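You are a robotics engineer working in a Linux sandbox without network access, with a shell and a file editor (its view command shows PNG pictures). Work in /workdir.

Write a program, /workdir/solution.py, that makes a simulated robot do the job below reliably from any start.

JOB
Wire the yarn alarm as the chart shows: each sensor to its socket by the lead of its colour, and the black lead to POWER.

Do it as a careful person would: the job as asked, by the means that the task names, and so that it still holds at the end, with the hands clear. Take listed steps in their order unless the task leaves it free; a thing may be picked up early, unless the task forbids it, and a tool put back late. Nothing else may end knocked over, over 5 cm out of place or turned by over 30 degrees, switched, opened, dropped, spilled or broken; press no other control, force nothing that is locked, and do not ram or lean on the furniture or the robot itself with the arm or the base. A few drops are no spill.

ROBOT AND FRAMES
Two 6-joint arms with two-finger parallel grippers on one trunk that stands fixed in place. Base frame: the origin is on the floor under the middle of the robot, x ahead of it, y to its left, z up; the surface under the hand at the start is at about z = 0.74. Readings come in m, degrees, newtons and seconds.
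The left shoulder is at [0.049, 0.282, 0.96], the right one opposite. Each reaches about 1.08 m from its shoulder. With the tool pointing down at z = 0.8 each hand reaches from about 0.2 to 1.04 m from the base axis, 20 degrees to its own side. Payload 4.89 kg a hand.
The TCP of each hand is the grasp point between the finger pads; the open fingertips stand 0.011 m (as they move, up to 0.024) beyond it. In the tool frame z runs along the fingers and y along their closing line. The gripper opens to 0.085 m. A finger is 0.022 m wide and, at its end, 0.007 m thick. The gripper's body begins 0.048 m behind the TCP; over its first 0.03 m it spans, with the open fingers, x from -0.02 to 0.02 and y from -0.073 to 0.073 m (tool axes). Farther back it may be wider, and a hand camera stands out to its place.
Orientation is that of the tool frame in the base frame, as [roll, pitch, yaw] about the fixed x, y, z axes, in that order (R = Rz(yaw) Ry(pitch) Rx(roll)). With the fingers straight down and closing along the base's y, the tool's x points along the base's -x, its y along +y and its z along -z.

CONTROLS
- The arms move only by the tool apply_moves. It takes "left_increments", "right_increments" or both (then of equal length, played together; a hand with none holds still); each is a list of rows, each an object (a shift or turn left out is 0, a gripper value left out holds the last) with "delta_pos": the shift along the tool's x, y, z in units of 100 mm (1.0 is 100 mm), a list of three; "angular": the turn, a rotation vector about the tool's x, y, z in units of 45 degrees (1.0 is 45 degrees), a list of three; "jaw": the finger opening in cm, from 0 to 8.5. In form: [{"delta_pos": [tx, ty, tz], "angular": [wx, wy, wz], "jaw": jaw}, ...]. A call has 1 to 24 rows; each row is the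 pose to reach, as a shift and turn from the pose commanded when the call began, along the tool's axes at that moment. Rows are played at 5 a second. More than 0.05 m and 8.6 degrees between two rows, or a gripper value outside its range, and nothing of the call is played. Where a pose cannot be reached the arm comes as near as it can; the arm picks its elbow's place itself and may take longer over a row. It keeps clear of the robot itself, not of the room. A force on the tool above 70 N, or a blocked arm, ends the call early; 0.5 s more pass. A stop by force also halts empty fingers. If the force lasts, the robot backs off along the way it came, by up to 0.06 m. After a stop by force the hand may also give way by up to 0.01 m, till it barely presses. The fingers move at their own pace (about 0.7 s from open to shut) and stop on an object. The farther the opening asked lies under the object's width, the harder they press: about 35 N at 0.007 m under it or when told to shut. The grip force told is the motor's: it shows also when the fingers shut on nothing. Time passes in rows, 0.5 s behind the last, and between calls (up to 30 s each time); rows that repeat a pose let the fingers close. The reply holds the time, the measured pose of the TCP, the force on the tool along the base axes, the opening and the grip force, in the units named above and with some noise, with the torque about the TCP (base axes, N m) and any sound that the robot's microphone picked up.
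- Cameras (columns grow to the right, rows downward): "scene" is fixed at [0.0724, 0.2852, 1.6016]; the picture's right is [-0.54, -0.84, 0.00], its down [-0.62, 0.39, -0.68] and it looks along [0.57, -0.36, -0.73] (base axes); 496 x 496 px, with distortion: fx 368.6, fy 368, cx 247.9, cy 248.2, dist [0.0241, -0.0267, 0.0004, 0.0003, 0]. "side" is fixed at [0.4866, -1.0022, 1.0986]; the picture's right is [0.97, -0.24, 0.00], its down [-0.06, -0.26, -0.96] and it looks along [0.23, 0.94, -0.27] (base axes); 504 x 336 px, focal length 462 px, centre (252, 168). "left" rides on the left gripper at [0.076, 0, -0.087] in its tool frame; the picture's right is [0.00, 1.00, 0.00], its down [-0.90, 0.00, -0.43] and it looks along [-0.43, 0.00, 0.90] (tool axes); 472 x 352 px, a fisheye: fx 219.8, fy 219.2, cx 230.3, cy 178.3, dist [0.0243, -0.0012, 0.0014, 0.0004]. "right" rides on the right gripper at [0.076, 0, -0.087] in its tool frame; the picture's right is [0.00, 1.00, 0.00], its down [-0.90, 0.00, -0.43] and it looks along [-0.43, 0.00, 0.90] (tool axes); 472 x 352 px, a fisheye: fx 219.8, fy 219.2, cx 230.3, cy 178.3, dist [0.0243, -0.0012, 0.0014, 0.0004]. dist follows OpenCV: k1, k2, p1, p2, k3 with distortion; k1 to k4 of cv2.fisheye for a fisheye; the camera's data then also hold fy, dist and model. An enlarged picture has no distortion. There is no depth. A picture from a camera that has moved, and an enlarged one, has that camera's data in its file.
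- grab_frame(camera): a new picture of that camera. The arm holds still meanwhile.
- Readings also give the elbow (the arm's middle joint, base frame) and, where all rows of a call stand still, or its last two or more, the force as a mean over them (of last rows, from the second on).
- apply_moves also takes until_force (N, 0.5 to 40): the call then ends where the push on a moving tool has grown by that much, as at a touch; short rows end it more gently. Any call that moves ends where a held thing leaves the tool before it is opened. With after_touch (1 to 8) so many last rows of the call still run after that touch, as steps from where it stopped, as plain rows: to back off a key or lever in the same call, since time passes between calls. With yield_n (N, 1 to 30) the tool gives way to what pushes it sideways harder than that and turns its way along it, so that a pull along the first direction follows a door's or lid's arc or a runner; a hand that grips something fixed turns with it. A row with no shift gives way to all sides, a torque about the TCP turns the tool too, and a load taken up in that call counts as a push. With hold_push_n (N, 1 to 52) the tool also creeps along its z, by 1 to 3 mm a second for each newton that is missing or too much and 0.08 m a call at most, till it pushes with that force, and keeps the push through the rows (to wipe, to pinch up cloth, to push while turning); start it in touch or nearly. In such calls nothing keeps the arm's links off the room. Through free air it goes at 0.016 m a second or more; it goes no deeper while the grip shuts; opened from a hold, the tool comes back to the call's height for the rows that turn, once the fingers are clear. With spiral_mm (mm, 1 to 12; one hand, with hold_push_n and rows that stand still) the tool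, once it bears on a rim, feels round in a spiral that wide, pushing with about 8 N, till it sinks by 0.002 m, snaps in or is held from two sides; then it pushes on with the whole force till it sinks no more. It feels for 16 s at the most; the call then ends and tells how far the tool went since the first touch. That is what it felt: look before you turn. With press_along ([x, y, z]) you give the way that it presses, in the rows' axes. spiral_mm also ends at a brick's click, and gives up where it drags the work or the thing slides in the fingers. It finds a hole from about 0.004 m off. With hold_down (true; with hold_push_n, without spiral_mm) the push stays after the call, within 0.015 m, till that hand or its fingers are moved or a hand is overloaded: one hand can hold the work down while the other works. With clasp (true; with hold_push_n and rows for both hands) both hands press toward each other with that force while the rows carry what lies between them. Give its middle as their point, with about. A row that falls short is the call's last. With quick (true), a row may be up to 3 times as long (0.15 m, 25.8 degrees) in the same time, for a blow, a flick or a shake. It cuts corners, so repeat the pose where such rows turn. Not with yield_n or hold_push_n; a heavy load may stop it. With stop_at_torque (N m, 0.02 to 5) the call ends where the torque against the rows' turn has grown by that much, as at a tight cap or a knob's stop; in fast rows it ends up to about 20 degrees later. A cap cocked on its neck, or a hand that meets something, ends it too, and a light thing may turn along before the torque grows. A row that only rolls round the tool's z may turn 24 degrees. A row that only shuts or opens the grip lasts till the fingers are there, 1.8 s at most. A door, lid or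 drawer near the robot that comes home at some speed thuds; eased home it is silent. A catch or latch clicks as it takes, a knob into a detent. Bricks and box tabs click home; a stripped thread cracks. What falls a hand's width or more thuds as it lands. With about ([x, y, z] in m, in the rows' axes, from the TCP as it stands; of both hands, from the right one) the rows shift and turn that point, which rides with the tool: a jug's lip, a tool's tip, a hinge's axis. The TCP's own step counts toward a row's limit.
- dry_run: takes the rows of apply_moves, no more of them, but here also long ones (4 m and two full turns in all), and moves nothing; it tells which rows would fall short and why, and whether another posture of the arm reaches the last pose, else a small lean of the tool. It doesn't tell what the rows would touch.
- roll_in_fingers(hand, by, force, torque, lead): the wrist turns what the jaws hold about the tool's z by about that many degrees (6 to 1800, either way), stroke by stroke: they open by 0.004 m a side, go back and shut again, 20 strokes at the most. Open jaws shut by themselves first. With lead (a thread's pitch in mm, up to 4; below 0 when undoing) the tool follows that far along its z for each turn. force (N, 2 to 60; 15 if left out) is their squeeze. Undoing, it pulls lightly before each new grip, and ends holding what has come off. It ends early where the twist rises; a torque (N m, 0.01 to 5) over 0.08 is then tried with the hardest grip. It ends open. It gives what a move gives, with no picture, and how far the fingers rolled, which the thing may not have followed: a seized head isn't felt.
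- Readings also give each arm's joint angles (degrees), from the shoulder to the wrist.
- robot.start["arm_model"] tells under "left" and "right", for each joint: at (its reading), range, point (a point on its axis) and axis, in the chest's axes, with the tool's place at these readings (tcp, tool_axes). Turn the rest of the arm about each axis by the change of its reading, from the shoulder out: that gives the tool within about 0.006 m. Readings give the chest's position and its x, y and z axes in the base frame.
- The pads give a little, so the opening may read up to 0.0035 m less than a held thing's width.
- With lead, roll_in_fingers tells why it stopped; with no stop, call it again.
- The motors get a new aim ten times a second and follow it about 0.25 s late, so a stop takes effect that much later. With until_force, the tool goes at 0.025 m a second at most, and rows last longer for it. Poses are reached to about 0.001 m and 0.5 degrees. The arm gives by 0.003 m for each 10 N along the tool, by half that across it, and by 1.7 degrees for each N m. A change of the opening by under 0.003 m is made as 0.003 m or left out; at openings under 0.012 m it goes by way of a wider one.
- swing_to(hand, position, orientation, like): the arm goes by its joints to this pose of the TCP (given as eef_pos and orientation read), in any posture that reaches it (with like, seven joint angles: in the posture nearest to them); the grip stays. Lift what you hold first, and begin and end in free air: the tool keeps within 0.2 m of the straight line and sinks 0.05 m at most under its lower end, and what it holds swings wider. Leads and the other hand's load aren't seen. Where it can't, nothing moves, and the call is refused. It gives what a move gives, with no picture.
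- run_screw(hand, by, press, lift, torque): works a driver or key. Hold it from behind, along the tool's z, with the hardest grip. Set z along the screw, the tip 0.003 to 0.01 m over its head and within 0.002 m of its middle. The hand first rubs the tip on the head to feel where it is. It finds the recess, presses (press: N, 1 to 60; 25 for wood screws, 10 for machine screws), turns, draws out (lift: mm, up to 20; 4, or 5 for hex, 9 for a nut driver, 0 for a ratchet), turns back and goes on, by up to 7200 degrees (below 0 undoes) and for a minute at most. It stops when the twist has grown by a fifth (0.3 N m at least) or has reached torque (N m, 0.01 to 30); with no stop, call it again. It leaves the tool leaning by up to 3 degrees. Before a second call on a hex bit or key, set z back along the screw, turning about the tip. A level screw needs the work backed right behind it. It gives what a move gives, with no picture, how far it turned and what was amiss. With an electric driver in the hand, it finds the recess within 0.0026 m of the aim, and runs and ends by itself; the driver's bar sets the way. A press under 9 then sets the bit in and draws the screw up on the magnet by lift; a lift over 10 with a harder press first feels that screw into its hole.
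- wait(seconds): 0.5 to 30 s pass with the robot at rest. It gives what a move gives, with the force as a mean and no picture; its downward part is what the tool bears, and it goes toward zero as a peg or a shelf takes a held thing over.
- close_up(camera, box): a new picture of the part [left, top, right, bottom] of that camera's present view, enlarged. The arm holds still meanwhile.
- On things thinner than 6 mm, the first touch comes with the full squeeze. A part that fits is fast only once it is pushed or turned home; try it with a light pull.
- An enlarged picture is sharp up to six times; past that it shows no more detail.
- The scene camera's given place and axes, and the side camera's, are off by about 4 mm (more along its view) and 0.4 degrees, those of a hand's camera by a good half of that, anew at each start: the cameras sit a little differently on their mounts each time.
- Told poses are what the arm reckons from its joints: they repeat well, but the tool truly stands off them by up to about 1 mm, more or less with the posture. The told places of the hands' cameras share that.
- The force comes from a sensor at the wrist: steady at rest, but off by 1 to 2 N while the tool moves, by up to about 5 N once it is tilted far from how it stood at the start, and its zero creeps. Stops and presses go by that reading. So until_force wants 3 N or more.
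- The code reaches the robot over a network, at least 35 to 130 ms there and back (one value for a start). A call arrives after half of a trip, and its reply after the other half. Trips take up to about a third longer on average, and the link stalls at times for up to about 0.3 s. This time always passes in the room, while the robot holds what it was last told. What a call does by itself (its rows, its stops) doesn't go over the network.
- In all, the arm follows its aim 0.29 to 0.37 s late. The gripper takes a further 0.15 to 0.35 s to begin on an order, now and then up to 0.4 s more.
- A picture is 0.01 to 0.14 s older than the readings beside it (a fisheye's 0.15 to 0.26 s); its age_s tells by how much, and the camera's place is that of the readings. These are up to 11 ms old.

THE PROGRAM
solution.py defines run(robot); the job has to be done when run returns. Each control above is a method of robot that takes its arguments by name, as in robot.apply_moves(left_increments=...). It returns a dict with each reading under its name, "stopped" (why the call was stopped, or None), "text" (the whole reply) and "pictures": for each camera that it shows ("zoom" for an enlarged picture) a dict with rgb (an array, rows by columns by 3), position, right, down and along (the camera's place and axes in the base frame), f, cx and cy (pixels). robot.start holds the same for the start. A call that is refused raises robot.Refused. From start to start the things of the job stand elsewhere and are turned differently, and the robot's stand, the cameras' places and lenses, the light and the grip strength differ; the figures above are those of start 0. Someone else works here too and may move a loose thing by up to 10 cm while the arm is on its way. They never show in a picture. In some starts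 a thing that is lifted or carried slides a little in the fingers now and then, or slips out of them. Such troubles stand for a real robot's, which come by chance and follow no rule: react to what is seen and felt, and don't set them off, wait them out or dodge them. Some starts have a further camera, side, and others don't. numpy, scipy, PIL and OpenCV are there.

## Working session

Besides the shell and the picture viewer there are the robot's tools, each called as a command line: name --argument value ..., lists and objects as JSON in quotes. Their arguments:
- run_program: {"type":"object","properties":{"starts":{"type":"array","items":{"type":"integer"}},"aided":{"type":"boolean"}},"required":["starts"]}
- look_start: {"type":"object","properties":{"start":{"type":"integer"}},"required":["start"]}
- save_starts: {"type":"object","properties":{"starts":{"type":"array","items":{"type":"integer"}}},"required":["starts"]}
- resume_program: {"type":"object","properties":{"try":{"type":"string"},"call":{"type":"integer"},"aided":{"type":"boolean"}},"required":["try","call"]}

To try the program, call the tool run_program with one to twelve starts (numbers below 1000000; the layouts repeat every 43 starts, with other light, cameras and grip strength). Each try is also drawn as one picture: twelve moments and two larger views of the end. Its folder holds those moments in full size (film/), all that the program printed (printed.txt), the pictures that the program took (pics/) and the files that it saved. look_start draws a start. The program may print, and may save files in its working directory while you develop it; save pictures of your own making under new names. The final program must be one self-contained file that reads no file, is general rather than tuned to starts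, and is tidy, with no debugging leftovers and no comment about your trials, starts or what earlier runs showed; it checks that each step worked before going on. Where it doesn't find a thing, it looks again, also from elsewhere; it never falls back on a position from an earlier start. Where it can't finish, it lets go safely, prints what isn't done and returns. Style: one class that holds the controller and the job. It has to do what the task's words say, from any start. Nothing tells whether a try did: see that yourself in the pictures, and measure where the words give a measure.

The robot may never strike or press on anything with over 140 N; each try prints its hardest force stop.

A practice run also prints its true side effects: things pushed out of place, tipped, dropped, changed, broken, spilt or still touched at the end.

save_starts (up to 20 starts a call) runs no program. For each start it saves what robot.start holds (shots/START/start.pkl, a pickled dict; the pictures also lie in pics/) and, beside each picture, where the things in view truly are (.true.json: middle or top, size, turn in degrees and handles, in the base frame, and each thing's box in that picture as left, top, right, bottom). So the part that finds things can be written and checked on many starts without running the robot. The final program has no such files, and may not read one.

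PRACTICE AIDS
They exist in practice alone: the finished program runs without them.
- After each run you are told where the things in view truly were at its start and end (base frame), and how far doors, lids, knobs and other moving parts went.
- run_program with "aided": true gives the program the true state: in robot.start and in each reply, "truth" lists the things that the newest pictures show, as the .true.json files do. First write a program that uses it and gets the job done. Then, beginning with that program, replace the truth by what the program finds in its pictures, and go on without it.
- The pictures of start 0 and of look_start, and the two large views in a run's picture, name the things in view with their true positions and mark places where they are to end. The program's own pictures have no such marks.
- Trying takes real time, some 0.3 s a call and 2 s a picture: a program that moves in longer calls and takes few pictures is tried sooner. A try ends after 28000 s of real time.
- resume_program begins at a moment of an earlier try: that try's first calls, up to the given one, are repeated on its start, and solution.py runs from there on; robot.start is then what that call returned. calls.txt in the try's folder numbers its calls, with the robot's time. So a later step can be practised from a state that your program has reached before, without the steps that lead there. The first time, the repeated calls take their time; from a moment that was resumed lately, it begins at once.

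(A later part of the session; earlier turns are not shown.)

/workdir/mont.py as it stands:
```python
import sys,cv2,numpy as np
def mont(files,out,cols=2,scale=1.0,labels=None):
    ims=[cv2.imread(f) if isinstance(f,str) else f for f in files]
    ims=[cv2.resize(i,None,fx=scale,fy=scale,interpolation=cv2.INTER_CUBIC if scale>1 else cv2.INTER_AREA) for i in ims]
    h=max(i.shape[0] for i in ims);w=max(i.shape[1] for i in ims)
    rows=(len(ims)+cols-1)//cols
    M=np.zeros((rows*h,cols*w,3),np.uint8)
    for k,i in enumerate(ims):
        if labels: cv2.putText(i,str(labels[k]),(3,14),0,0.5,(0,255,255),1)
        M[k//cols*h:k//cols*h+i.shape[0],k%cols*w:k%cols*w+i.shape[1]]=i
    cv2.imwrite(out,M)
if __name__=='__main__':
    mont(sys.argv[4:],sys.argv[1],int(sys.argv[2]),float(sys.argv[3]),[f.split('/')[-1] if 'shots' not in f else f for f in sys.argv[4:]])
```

View /workdir/v/a.png

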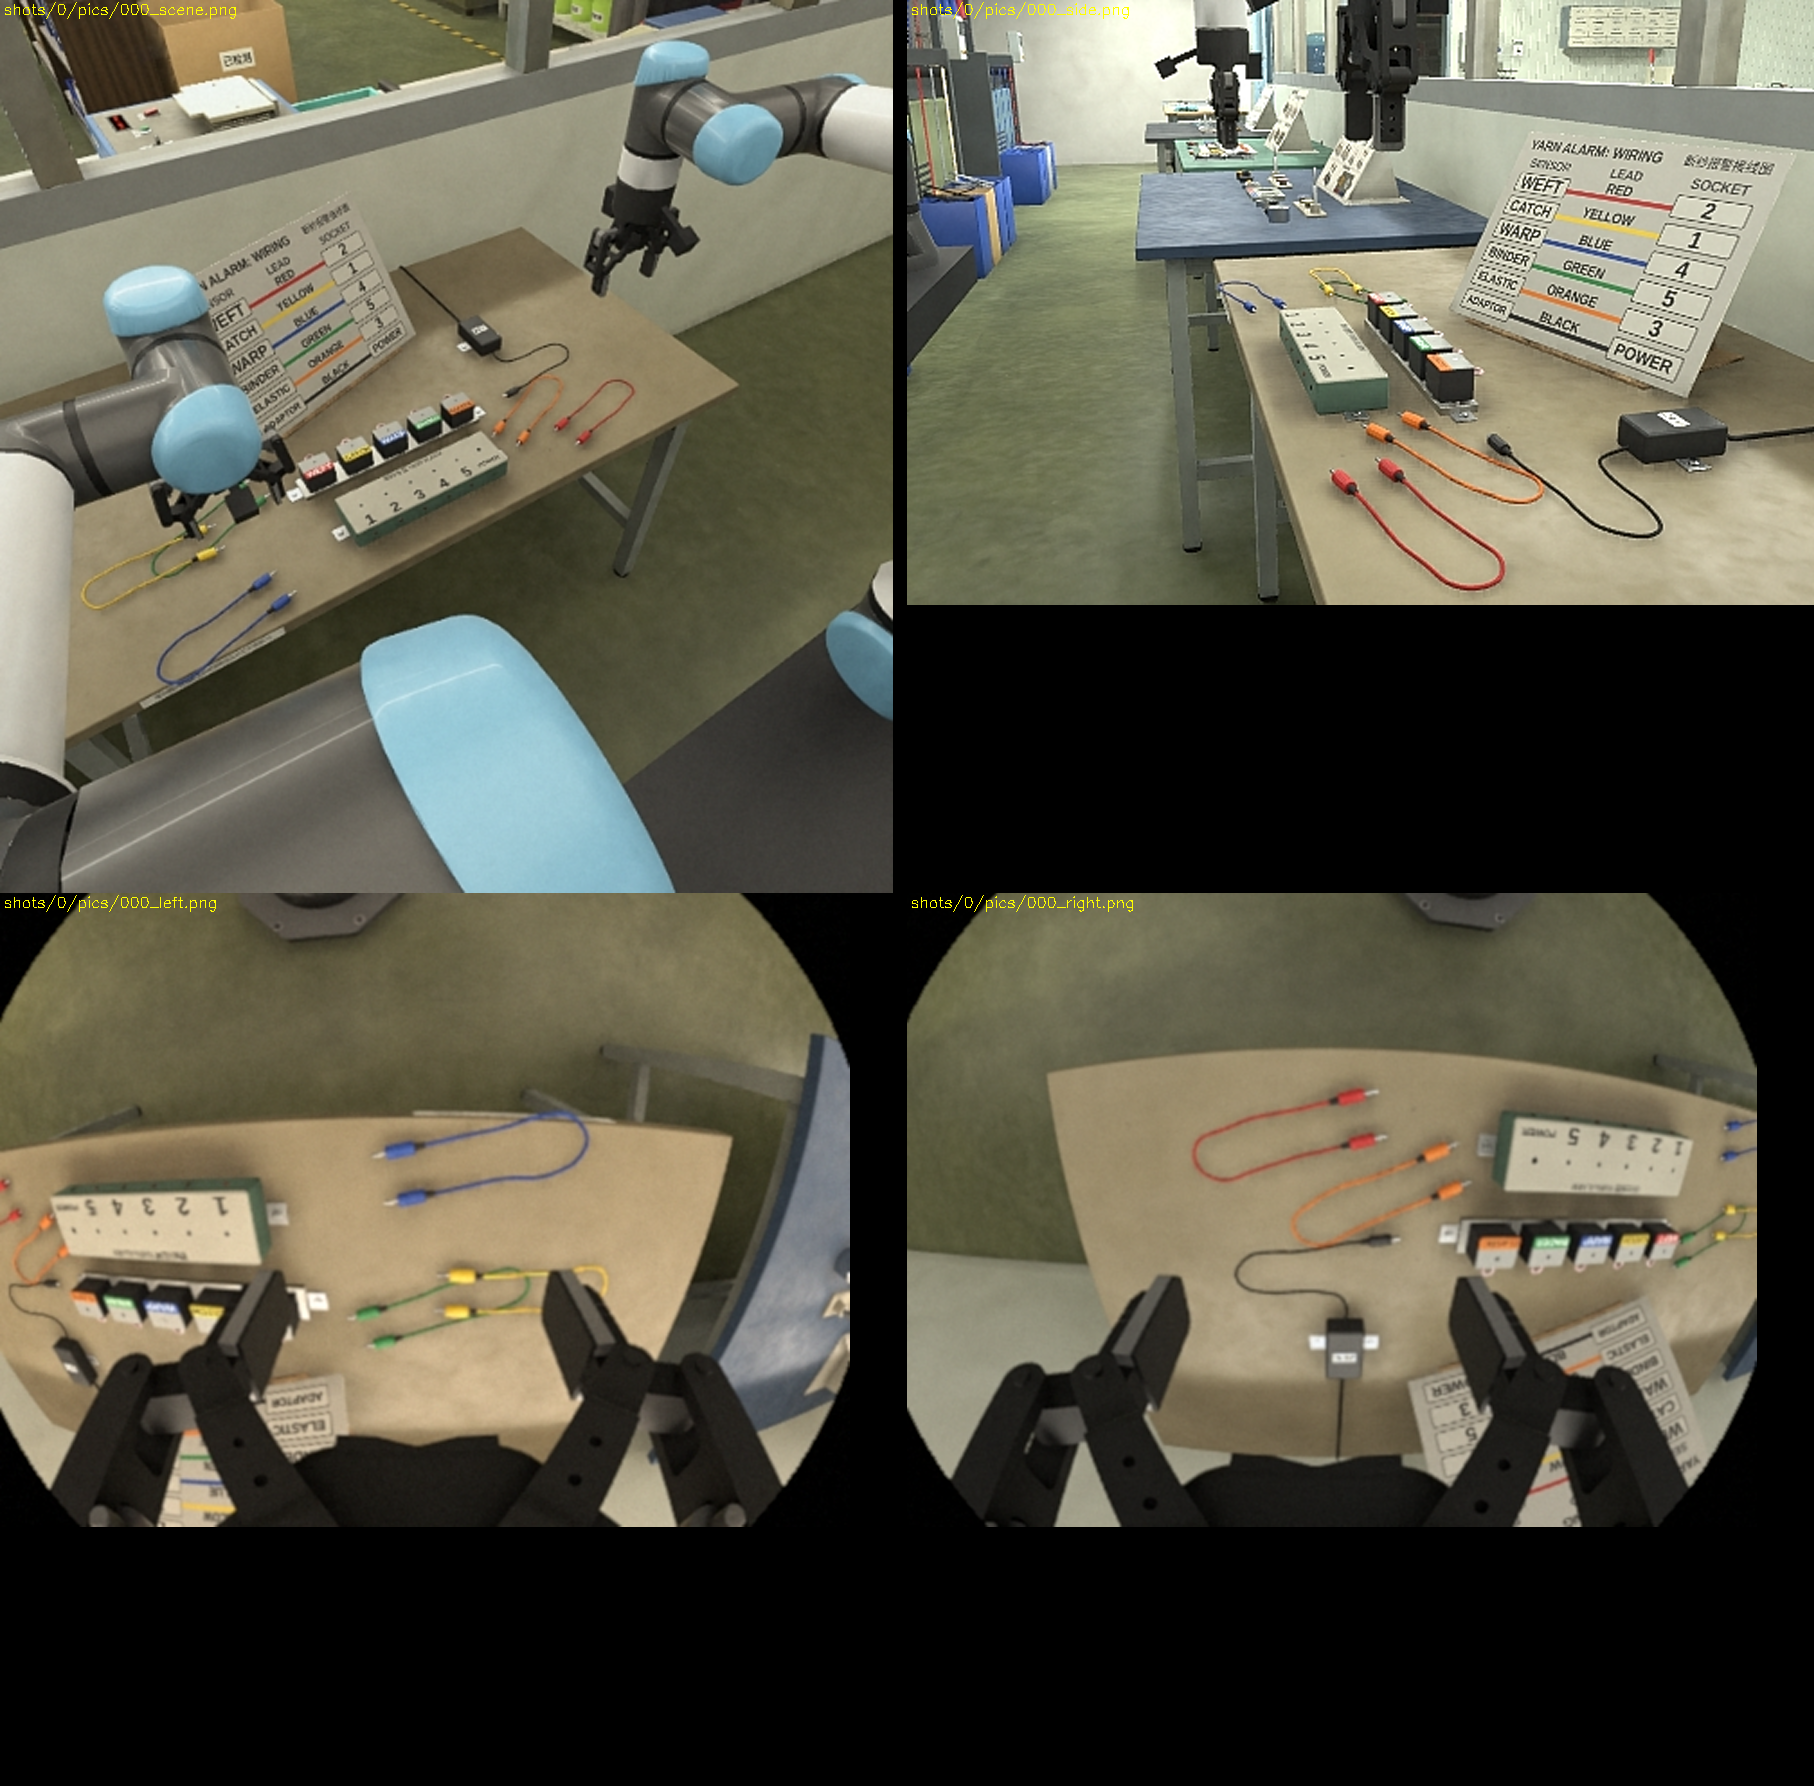

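View /workdir/v/b.png

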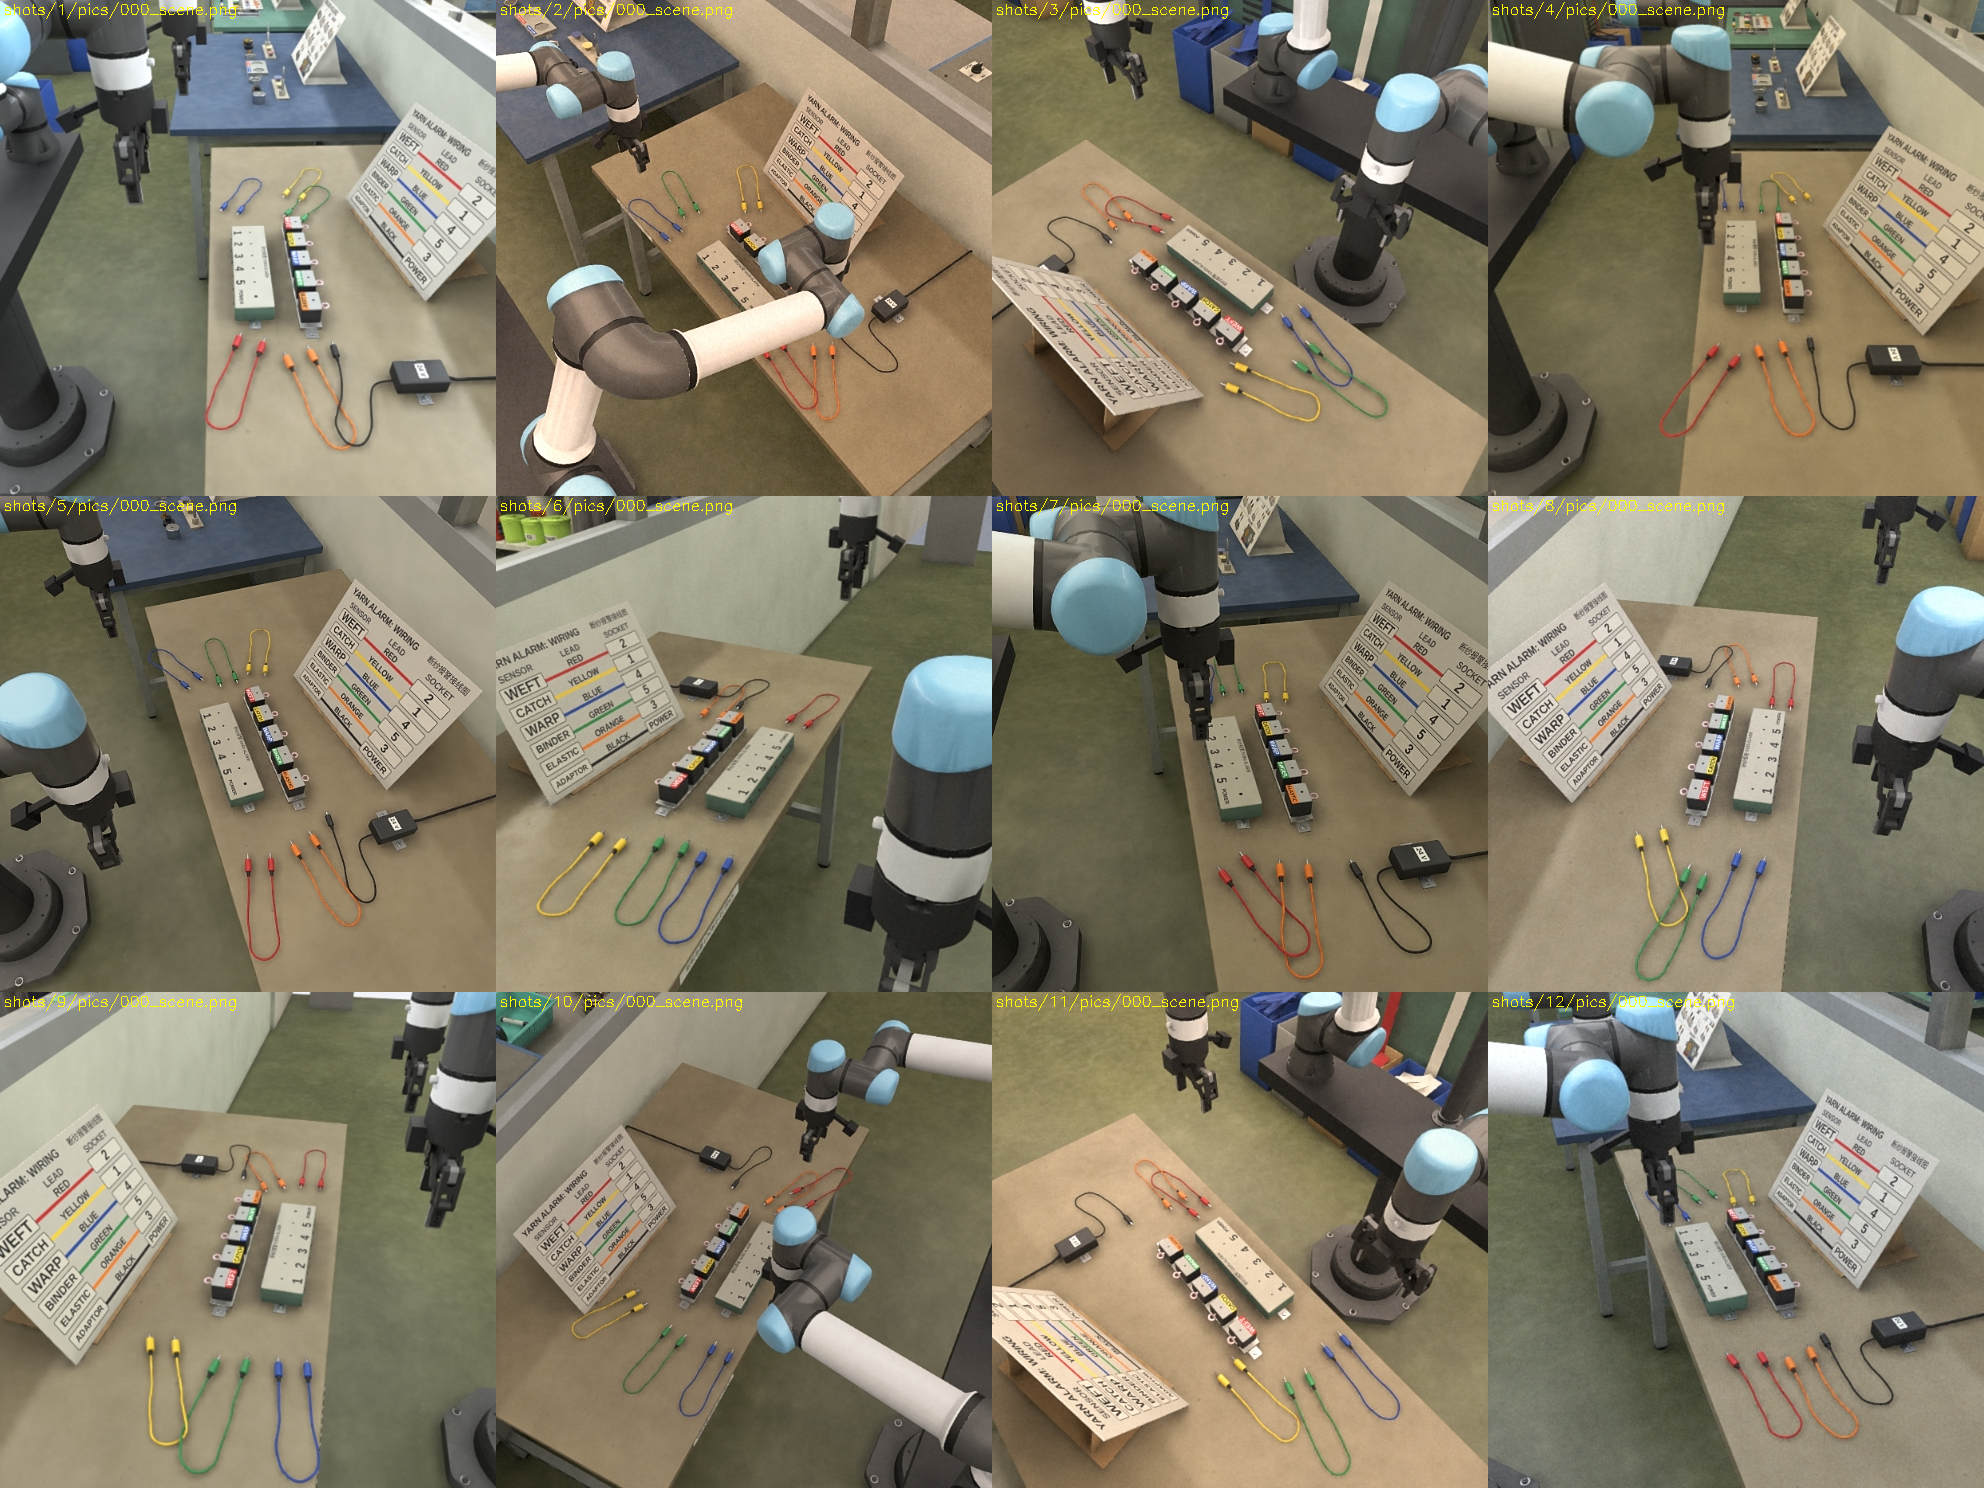

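```bash
cd /workdir; cat > geo.py <<'E'
import numpy as np,cv2,pickle,json
def project(p,P):
    P=np.asarray(P,float); d=P-np.asarray(p['position'])
    x=d@np.asarray(p['right']);y=d@np.asarray(p['down']);z=d@np.asarray(p['along'])
    m=p.get('model');fx=p['f'];fy=p.get('fy',fx)
    if m=='fisheye':
        r=np.hypot(x,y)+1e-12;t=np.arctan2(r,z);k=p['dist']
        td=t*(1+k[0]*t**2+k[1]*t**4+k[2]*t**6+k[3]*t**8);a=x/r*td;b=y/r*td
    else:
        a=x/z;b=y/z
        if m=='radial':
            k=p['dist'];r2=a*a+b*b;s=1+k[0]*r2+k[1]*r2**2+k[4]*r2**3
            a,b=a*s+2*k[2]*a*b+k[3]*(r2+2*a*a),b*s+k[2]*(r2+2*b*b)+2*k[3]*a*b
    return np.stack([fx*a+p['cx'],fy*b+p['cy']],-1)
def ortho(p,x0,x1,y0,y1,z,res):
    xs=np.arange(x1,x0,-res);ys=np.arange(y1,y0,-res)
    X,Y=np.meshgrid(xs,ys,indexing='ij')
    uv=project(p,np.stack([X,Y,np.full_like(X,z)],-1)).astype(np.float32)
    return cv2.remap(p['rgb'],uv[...,0],uv[...,1],cv2.INTER_CUBIC)
def load(f):
    p=json.load(open(f.replace('.png','.json')));p['rgb']=cv2.imread(f)[...,::-1].copy();return p
E
python3 - <<'E'
import pickle,json,numpy as np,cv2,glob
from geo import *
from mont import mont
ims=[]
for s in range(40):
    st=pickle.load(open(f'shots/{s}/start.pkl','rb'))
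    T={}
    for f in glob.glob(f'shots/{s}/pics/*.true.json'):
        for t in json.load(open(f))['things']: T[(t['name'],tuple(t['centre']))]=t
    z=min(t['foot_top_z'][0] for t in T.values() if 'foot_top_z' in t)
    print(s,list(st['pictures']),st['left_eef_pos'],st['right_eef_pos'],st['chest position'],z,st['pictures']['left']['f'],st['pictures']['left']['rgb'].shape,sorted(set(k[0] for k in T if 'lead' not in k[0] and 'plug' not in k[0])),np.round(st['pictures']['scene']['position'],2))
    ims.append(ortho(st['pictures']['scene'],0.4,1.15,-0.65,0.65,z,0.0026)[...,::-1].copy())
mont(ims[:20],'v/a.png',4,1,list(range(20)))
mont(ims[20:],'v/b.png',4,1,list(range(20,40)))
E
```

```text
0 ['scene', 'right', 'left', 'side'] [0.5874, 0.2416, 1.0003] [0.6456, -0.3804, 1.0529] [-0.0001, -0.0001, 0.96] 0.739 219.8 (352, 472, 3) [] [0.07 0.29 1.6 ]
1 ['scene', 'right', 'left', 'side'] [0.5402, 0.1525, 1.0893] [0.4922, -0.2678, 1.0851] [0.0002, -0.0001, 0.9601] 0.74 219.8 (352, 472, 3) [] [ 0.62 -0.91  1.45]
2 ['scene', 'right', 'left', 'side'] [0.5751, 0.2591, 1.0477] [0.6966, -0.3333, 0.9977] [-0.0001, -0.0001, 0.9599] 0.739 219.8 (352, 472, 3) [] [ 0.07 -0.87  2.24]
3 ['scene', 'right', 'left', 'side'] [0.5377, 0.1576, 0.9939] [0.6053, -0.4294, 1.0764] [0.0, -0.0001, 0.9599] 0.739 219.8 (352, 472, 3) [] [1.09 0.33 1.64]
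4 ['scene', 'right', 'left', 'side'] [0.6188, 0.2108, 1.0207] [0.668, -0.2214, 1.009] [-0.0001, 0.0001, 0.96] 0.739 219.8 (352, 472, 3) [] [ 0.71 -0.85  1.43]
5 ['scene', 'right', 'left', 'side'] [0.5836, 0.1779, 1.0314] [0.5177, -0.3207, 1.0363] [-0.0, 0.0, 0.9599] 0.739 219.8 (352, 472, 3) [] [ 0.63 -0.65  1.65]
6 ['scene', 'right', 'left', 'side'] [0.3826, 0.6163, 1.0047] [0.6751, -0.2896, 1.0657] [0.0001, 0.0001, 0.9599] 0.74 219.8 (352, 472, 3) [] [0.37 0.97 1.45]
7 ['scene', 'right', 'left', 'side'] [0.5191, 0.2119, 1.0471] [0.5981, -0.2439, 1.0432] [0.0001, 0.0001, 0.96] 0.739 219.8 (352, 472, 3) [] [ 0.55 -0.82  1.47]
8 ['scene', 'right', 'left', 'side'] [0.5816, 0.2365, 1.0126] [0.5768, -0.3096, 1.0873] [0.0002, -0.0001, 0.9601] 0.739 219.8 (352, 472, 3) [] [0.71 0.65 1.52]
9 ['scene', 'right', 'left', 'side'] [0.5193, 0.2111, 1.0251] [0.5231, -0.2027, 1.0019] [-0.0002, 0.0001, 0.9599] 0.739 219.8 (352, 472, 3) [] [0.67 0.82 1.42]
10 ['scene', 'right', 'left', 'side'] [0.5372, 0.1601, 1.0537] [0.6596, -0.2617, 1.0713] [-0.0002, -0.0001, 0.9602] 0.739 219.8 (352, 472, 3) [] [0.3  0.8  2.28]
11 ['scene', 'right', 'left', 'side'] [0.5962, 0.2806, 1.0165] [0.6073, -0.2583, 1.0595] [0.0002, 0.0, 0.96] 0.739 219.8 (352, 472, 3) [] [1.05 0.44 1.71]
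12 ['scene', 'right', 'left', 'side'] [0.5232, 0.2015, 1.0367] [0.5421, -0.268, 1.0589] [-0.0, 0.0001, 0.9599] 0.74 219.8 (352, 472, 3) [] [ 0.38 -1.13  1.56]
13 ['scene', 'right', 'left', 'side'] [0.546, 0.2645, 1.034] [0.507, -0.2395, 1.0929] [-0.0001, 0.0001, 0.96] 0.74 219.8 (352, 472, 3) [] [0.8  0.57 1.65]
14 ['scene', 'right', 'left', 'side'] [0.6405, 0.3692, 1.0607] [0.5308, -0.181, 1.0878] [0.0001, 0.0, 0.9602] 0.74 219.8 (352, 472, 3) [] [ 0.67 -0.65  1.52]
15 ['scene', 'right', 'left', 'side'] [0.5616, 0.1992, 1.0997] [0.6475, -0.2707, 1.0424] [0.0003, -0.0002, 0.9601] 0.739 219.8 (352, 472, 3) [] [ 0.63 -0.8   1.98]
16 ['scene', 'right', 'left', 'side'] [0.6267, 0.4283, 1.0168] [0.6498, -0.1706, 1.0083] [-0.0, 0.0002, 0.9599] 0.739 219.8 (352, 472, 3) [] [0.75 0.73 1.63]
17 ['scene', 'right', 'left', 'side'] [0.6269, 0.2195, 1.0159] [0.6244, -0.2571, 1.0896] [-0.0001, -0.0, 0.96] 0.739 219.8 (352, 472, 3) [] [ 0.74 -0.72  1.56]
18 ['scene', 'right', 'left', 'side'] [0.5386, 0.1539, 1.0706] [0.6501, -0.3657, 1.0921] [0.0, -0.0, 0.9601] 0.739 219.8 (352, 472, 3) [] [ 0.49 -1.47  1.89]
19 ['scene', 'right', 'left', 'side'] [0.5201, 0.2893, 1.0114] [0.5956, -0.1704, 1.0089] [-0.0, -0.0001, 0.96] 0.74 219.8 (352, 472, 3) [] [0.54 0.77 1.49]
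20 ['scene', 'right', 'left', 'side'] [0.5868, 0.24, 1.0798] [0.5317, -0.1773, 1.0487] [-0.0001, -0.0001, 0.9599] 0.739 219.8 (352, 472, 3) [] [1.18 0.43 1.58]
21 ['scene', 'right', 'left', 'side'] [0.5904, 0.1908, 1.0299] [0.6346, -0.2154, 1.0892] [0.0001, -0.0001, 0.9598] 0.739 219.8 (352, 472, 3) [] [0.46 0.71 1.44]
22 ['scene', 'right', 'left', 'side'] [0.5926, 0.2701, 1.0737] [0.6619, -0.2787, 1.0406] [-0.0001, 0.0002, 0.9599] 0.74 219.8 (352, 472, 3) [] [0.1  0.27 1.6 ]
23 ['scene', 'right', 'left', 'side'] [0.5376, 0.3079, 1.0387] [0.5322, -0.1755, 1.0991] [0.0001, -0.0001, 0.96] 0.74 219.8 (352, 472, 3) [] [0.51 1.31 2.07]
24 ['scene', 'right', 'left', 'side'] [0.5798, 0.3492, 1.0962] [0.5191, -0.2108, 1.0699] [0.0001, -0.0, 0.9599] 0.74 219.8 (352, 472, 3) [] [0.75 0.72 1.57]
25 ['scene', 'right', 'left', 'side'] [0.6349, 0.2112, 1.0908] [0.5799, -0.2796, 1.0738] [0.0001, -0.0, 0.9599] 0.739 219.8 (352, 472, 3) [] [0.91 0.52 1.66]
26 ['scene', 'right', 'left', 'side'] [0.5454, 0.2435, 1.068] [0.6357, -0.3927, 1.0392] [0.0, -0.0002, 0.96] 0.74 219.8 (352, 472, 3) [] [ 1.05 -0.6   1.63]
27 ['scene', 'right', 'left', 'side'] [0.6836, 0.2412, 1.0273] [0.644, -0.2522, 1.044] [0.0001, -0.0, 0.9601] 0.74 219.8 (352, 472, 3) [] [1.01 0.58 1.61]
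28 ['scene', 'right', 'left', 'side'] [0.5009, 0.2509, 1.0971] [0.5786, -0.2431, 1.0392] [0.0001, -0.0, 0.9601] 0.739 219.8 (352, 472, 3) [] [0.48 0.66 1.58]
29 ['scene', 'right', 'left', 'side'] [0.6472, 0.2624, 0.9966] [0.6929, -0.2922, 1.0439] [0.0001, 0.0001, 0.9601] 0.739 219.8 (352, 472, 3) [] [0.73 0.66 1.51]
30 ['scene', 'right', 'left', 'side'] [0.5037, 0.2466, 1.0822] [0.626, -0.1652, 1.0256] [-0.0003, 0.0001, 0.96] 0.74 219.8 (352, 472, 3) [] [ 0.86 -0.77  1.38]
31 ['scene', 'right', 'left', 'side'] [0.6375, 0.3893, 1.081] [0.5794, -0.1253, 0.9949] [-0.0, -0.0, 0.96] 0.74 219.8 (352, 472, 3) [] [1.22 0.74 1.93]
32 ['scene', 'right', 'left', 'side'] [0.6554, 0.3131, 1.0905] [0.5359, -0.1639, 1.0441] [-0.0001, 0.0002, 0.9598] 0.739 219.8 (352, 472, 3) [] [ 1.06 -0.46  1.58]
33 ['scene', 'right', 'left', 'side'] [0.5397, 0.1514, 0.9961] [0.6232, -0.3932, 1.0747] [-0.0001, 0.0001, 0.96] 0.74 219.8 (352, 472, 3) [] [ 1.07 -0.48  1.7 ]
34 ['scene', 'right', 'left', 'side'] [0.5437, 0.135, 1.0399] [0.6489, -0.3938, 0.9913] [0.0002, -0.0001, 0.96] 0.74 219.8 (352, 472, 3) [] [1.07 0.46 1.61]
35 ['scene', 'right', 'left', 'side'] [0.6771, 0.3829, 1.033] [0.5825, -0.2171, 1.054] [-0.0, -0.0, 0.96] 0.739 219.8 (352, 472, 3) [] [-0.24 -1.1   1.75]
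36 ['scene', 'right', 'left', 'side'] [0.6794, 0.2002, 1.0297] [0.5259, -0.2891, 1.0587] [-0.0, 0.0, 0.9602] 0.739 219.8 (352, 472, 3) [] [0.83 0.61 1.55]
37 ['scene', 'right', 'left', 'side'] [0.6558, 0.2578, 1.0785] [0.6381, -0.2357, 1.0575] [-0.0001, 0.0, 0.9599] 0.74 219.8 (352, 472, 3) [] [1.07 0.69 1.45]
38 ['scene', 'right', 'left', 'side'] [0.5268, 0.2771, 0.9968] [0.5296, -0.1844, 1.079] [0.0001, 0.0001, 0.9599] 0.739 219.8 (352, 472, 3) [] [0.59 0.59 1.6 ]
39 ['scene', 'right', 'left', 'side'] [0.5622, 0.2719, 1.0587] [0.5603, -0.2716, 1.0188] [0.0001, 0.0002, 0.9599] 0.739 219.8 (352, 472, 3) [] [ 0.6  -0.69  1.58]
```

View /workdir/v/a.png

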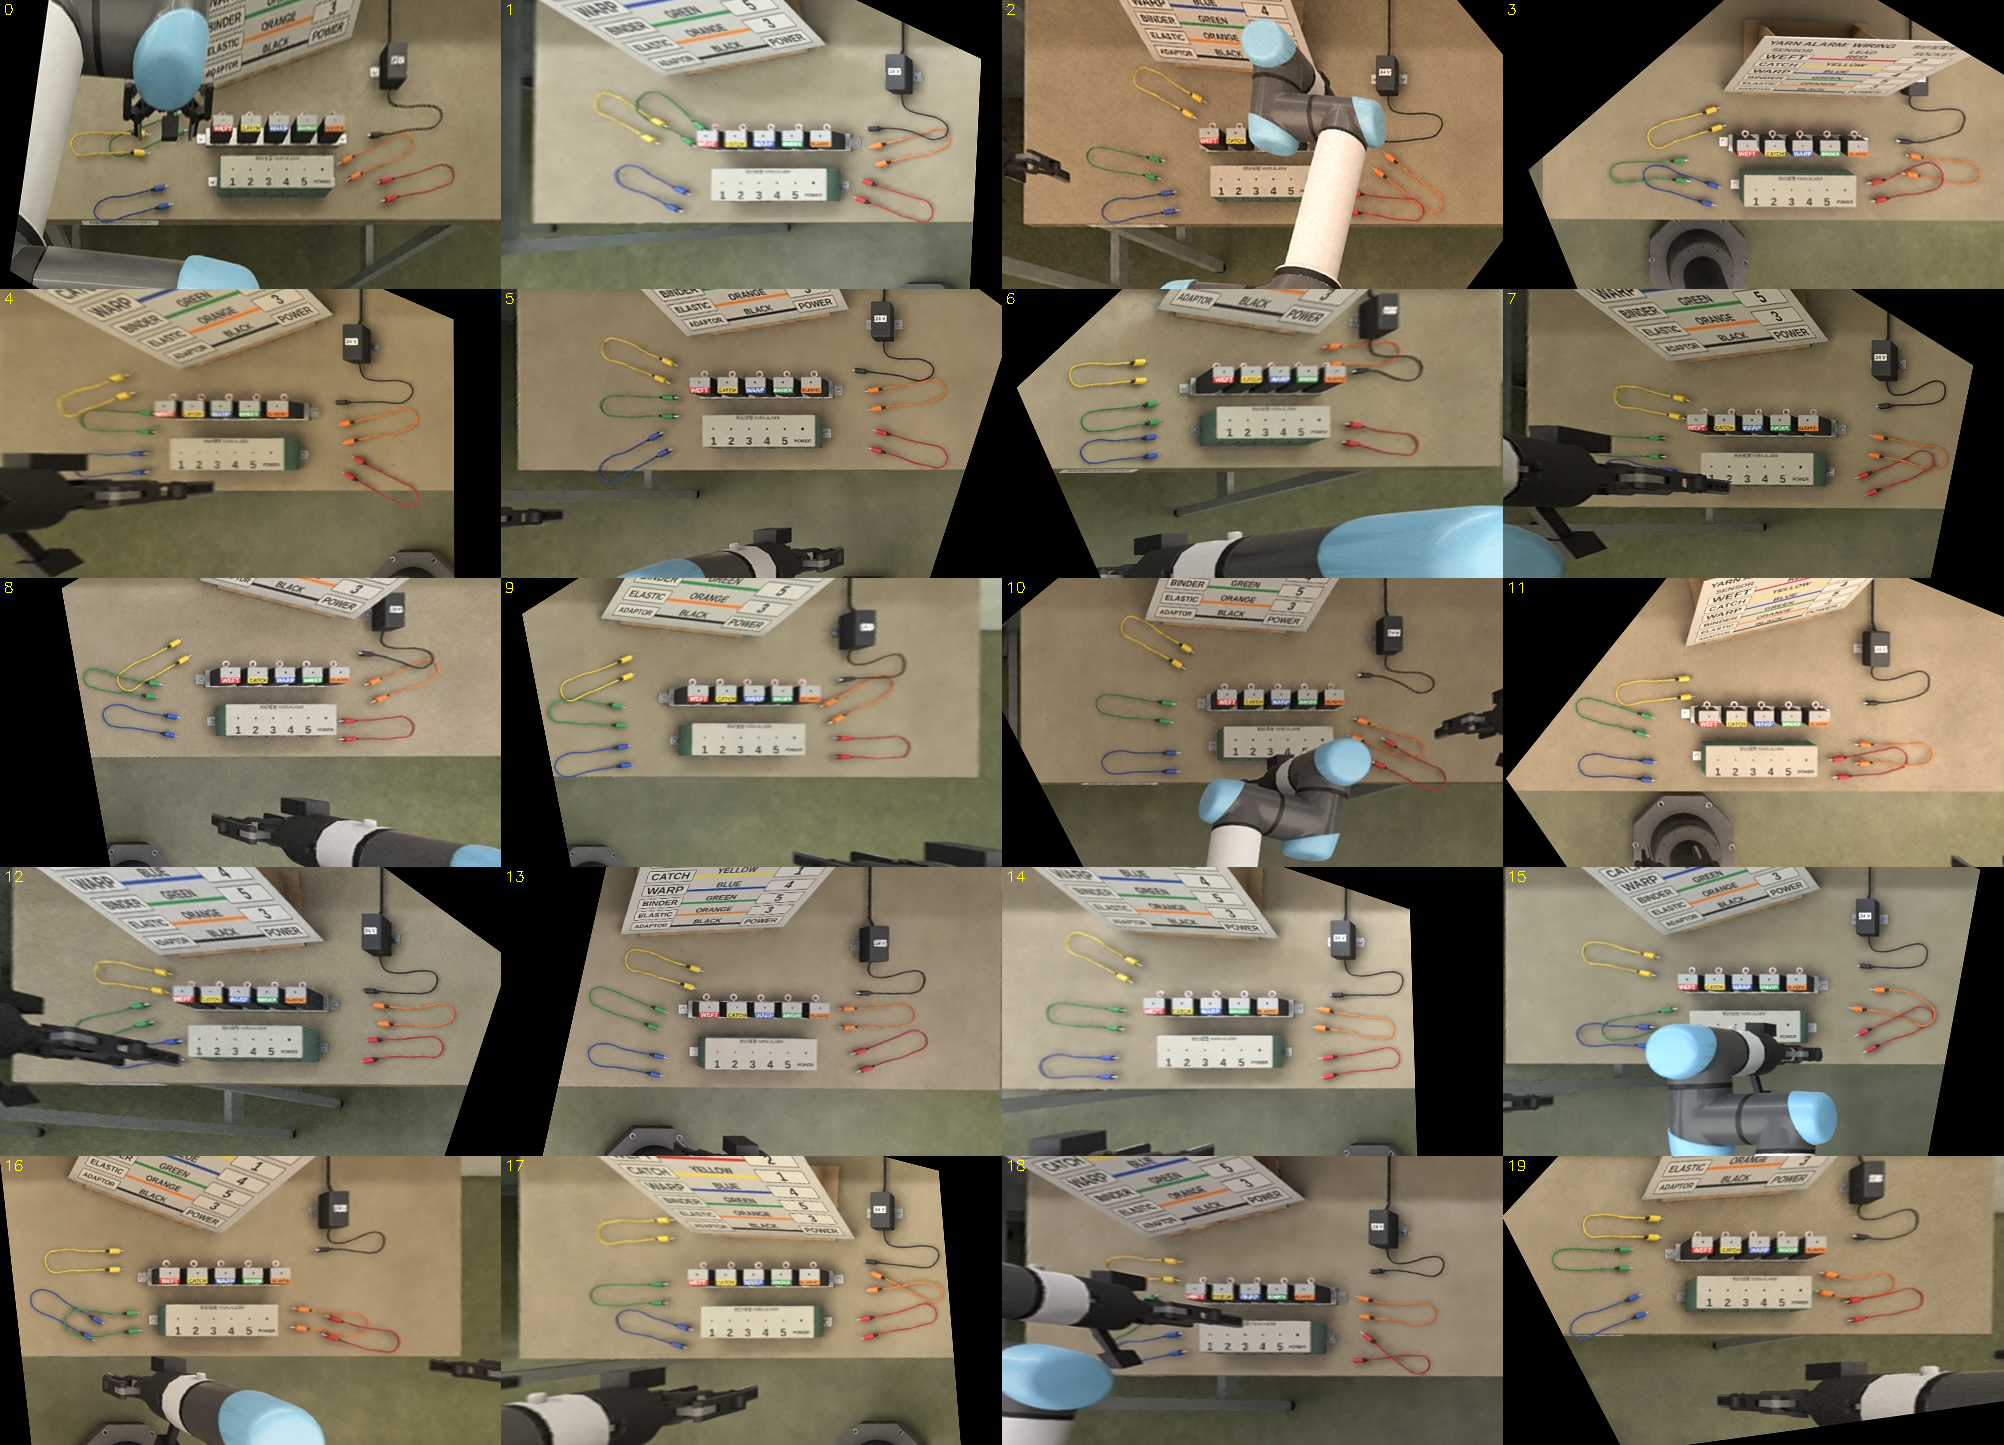

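View /workdir/v/b.png

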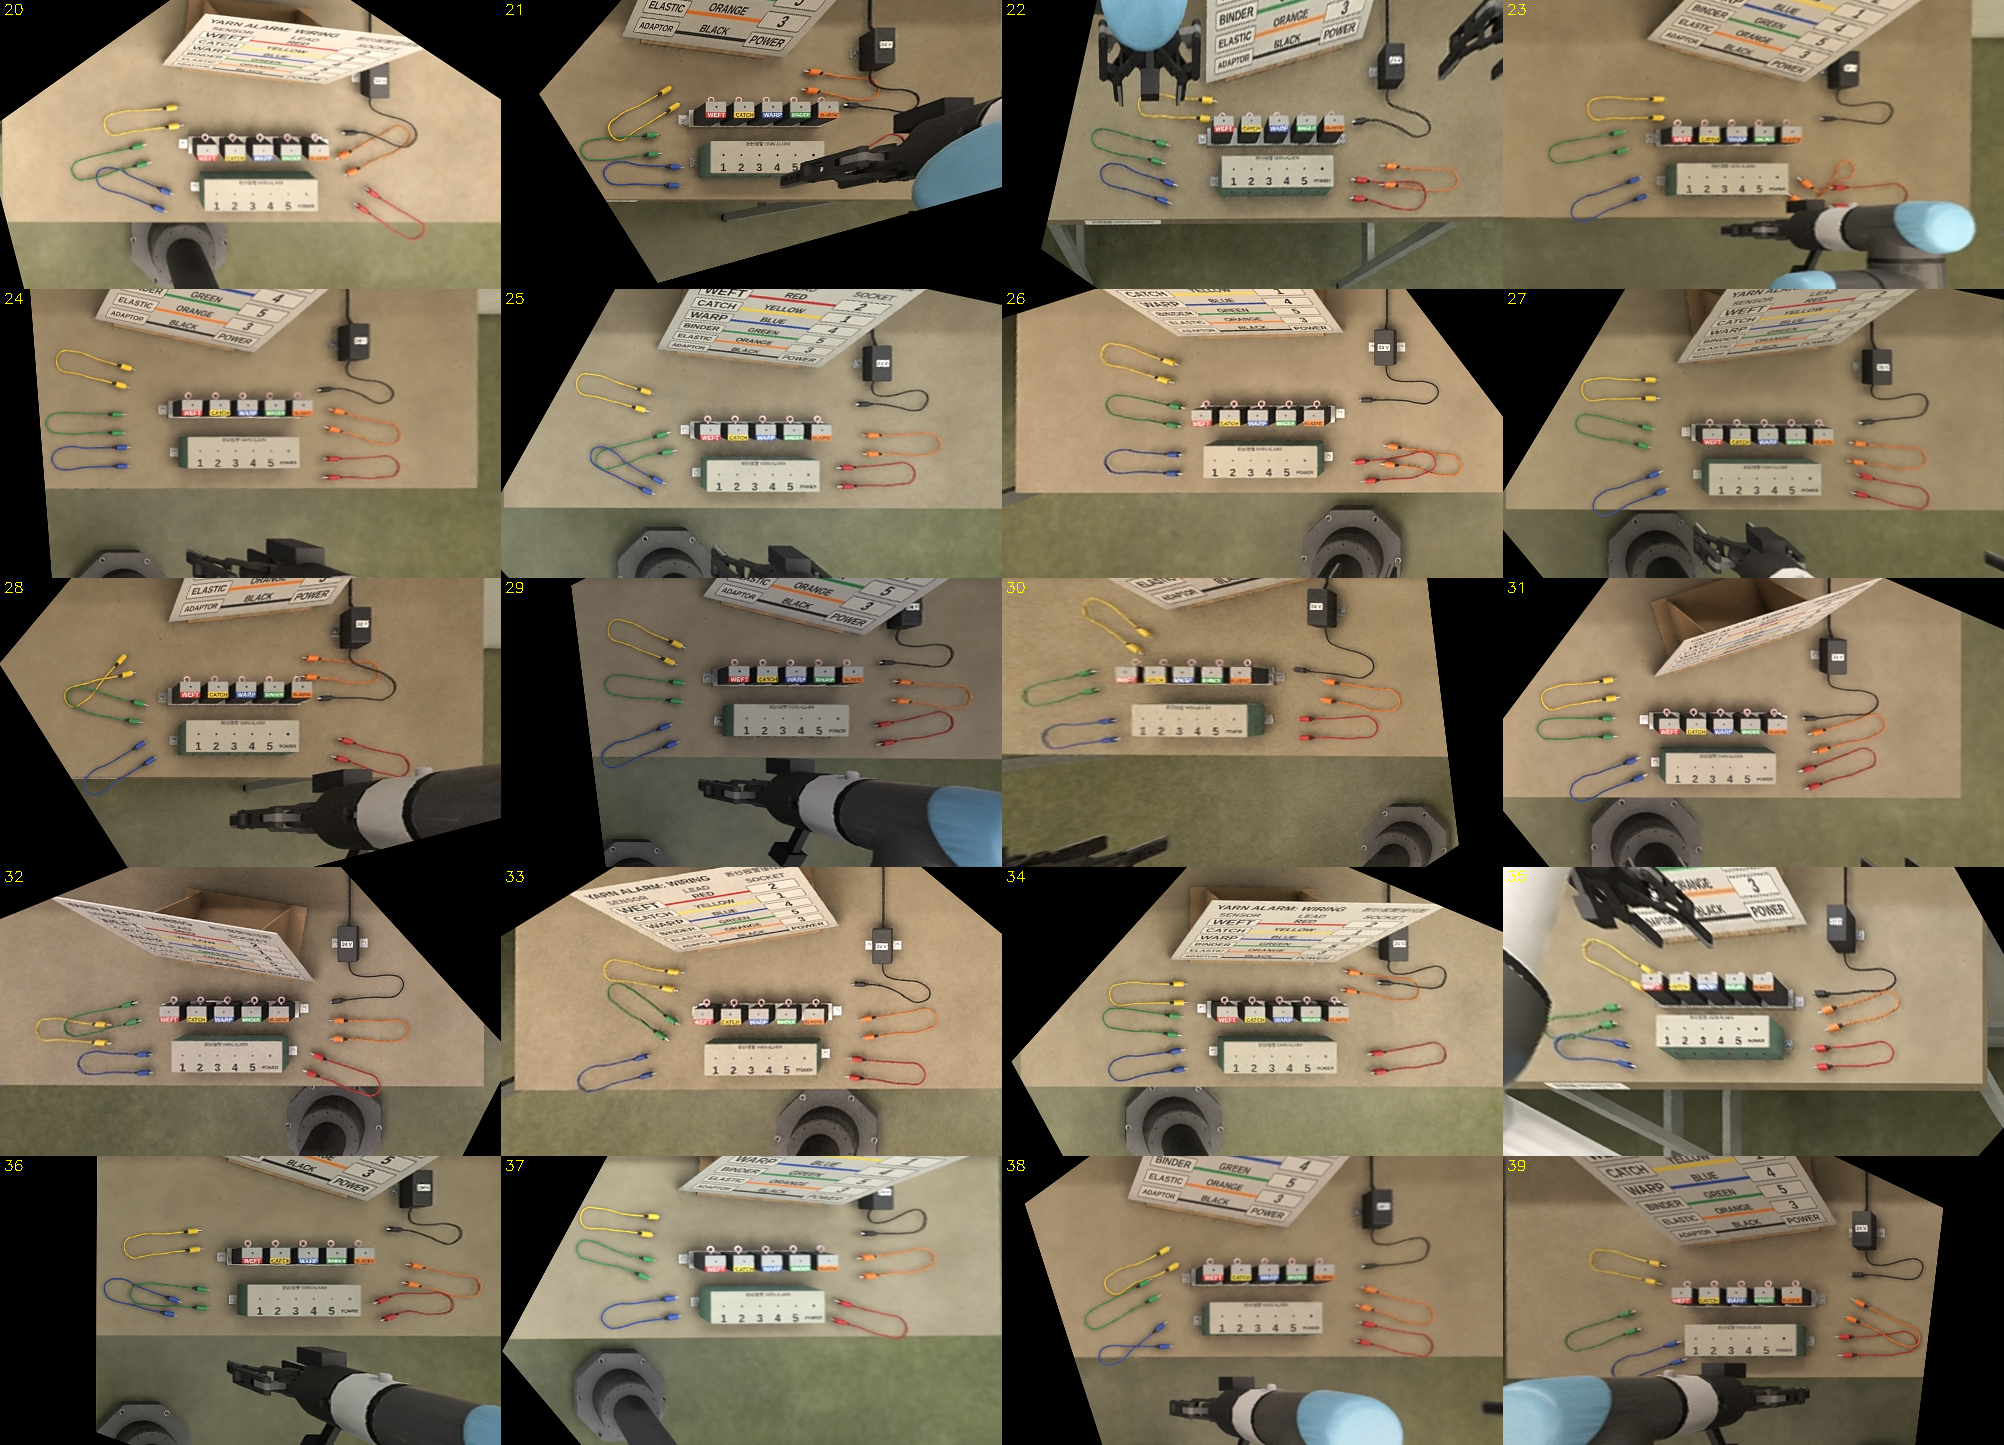

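```bash
cd /workdir; cat > solution.py <<'E'
import numpy as np, time, os, pickle
from scipy.spatial.transform import Rotation as Rot
def Rm(o): return Rot.from_euler('xyz',o,degrees=True).as_matrix()
def frame(z,x):
    z=np.array(z,float);z/=np.linalg.norm(z);x=np.array(x,float);x-=z*(x@z);x/=np.linalg.norm(x)
    return np.stack([x,np.cross(z,x),z],1)
class C:
    def __init__(s,r): s.r=r;s.l=r.start
    def pose(s,h): return np.array(s.l[h+'_eef_pos']),Rm(s.l[h+'_orientation'])
    def go(s,h,p,R,jaw=None,**k):
        while True:
            p0,R0=s.pose(h);d=R0.T@(np.array(p)-p0);w=Rot.from_matrix(R0.T@R).as_rotvec(degrees=True)
            n=int(max(np.linalg.norm(d)/.04,np.linalg.norm(w)/8))+1
            rows=[dict(delta_pos=list(d*i/n*10),angular=list(w*i/n/45),**({} if jaw is None else {'jaw':jaw})) for i in range(1,n+1)]
            t=time.time()
            s.l=s.r.apply_moves(**{h+'_increments':rows[:24]},**k)
            print(time.time()-t,list(s.l.get('pictures',{})),s.l['stopped'],s.l[h+'_eef_pos'],np.round(p,4),s.l[h+'_joint angles'])
            if n<=24: break
    def cam(s,h,c,along,up):
        # put the camera at c looking along
        Rc=frame(along,up);Rt=frame([-.432,0,.902],[.902,0,.432]);R=Rc@Rt.T
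        s.go(h,np.array(c)-R@[.076,0,-.087],R)
def run(robot):
    c=C(robot);print(os.getcwd(),os.listdir('.'))
    c.go('left',[.55,.35,1.05],frame([0,0,-1],[-1,0,0]))
    print(c.l['text']);print(c.l.keys())
    c.cam('right',[.70,-.05,1.0],[0,0,-1],[-1,0,0])
    t=time.time();r=robot.grab_frame(camera='right');print(time.time()-t,r['text'])
    for b in ([150,100,310,220],[100,60,360,260],[200,120,280,180]):
        t=time.time();r=robot.close_up(camera='right',box=b);print(time.time()-t,{k:(v if k!='rgb' else v.shape) for k,v in r['pictures']['zoom'].items()})
    print(r['text'])
    c.cam('right',[.66,-.12,.95],[.3,0.1,-1],[-1,0,0])
    robot.close_up(camera='right',box=[130,60,330,220])
    c.cam('right',[.62,-.33,.92],[0,0,-1],[-1,0,0])
    robot.close_up(camera='right',box=[150,110,310,230])
    robot.close_up(camera='right',box=[190,150,270,210])
    c.cam('right',[.77,-.31,.92],[0,0,-1],[-1,0,0])
    robot.close_up(camera='right',box=[150,110,310,230])
    robot.close_up(camera='side',box=[190,150,340,260])
    c.cam('right',[.55,-.08,1.0],[1,0,-.45],[0,0,1])
    robot.close_up(camera='right',box=[100,40,360,240])
    robot.grab_frame(camera='right')
    print(robot.dry_run(right_increments=[dict(delta_pos=[0,0,-1])]))
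E
```

```text
(no output)
```

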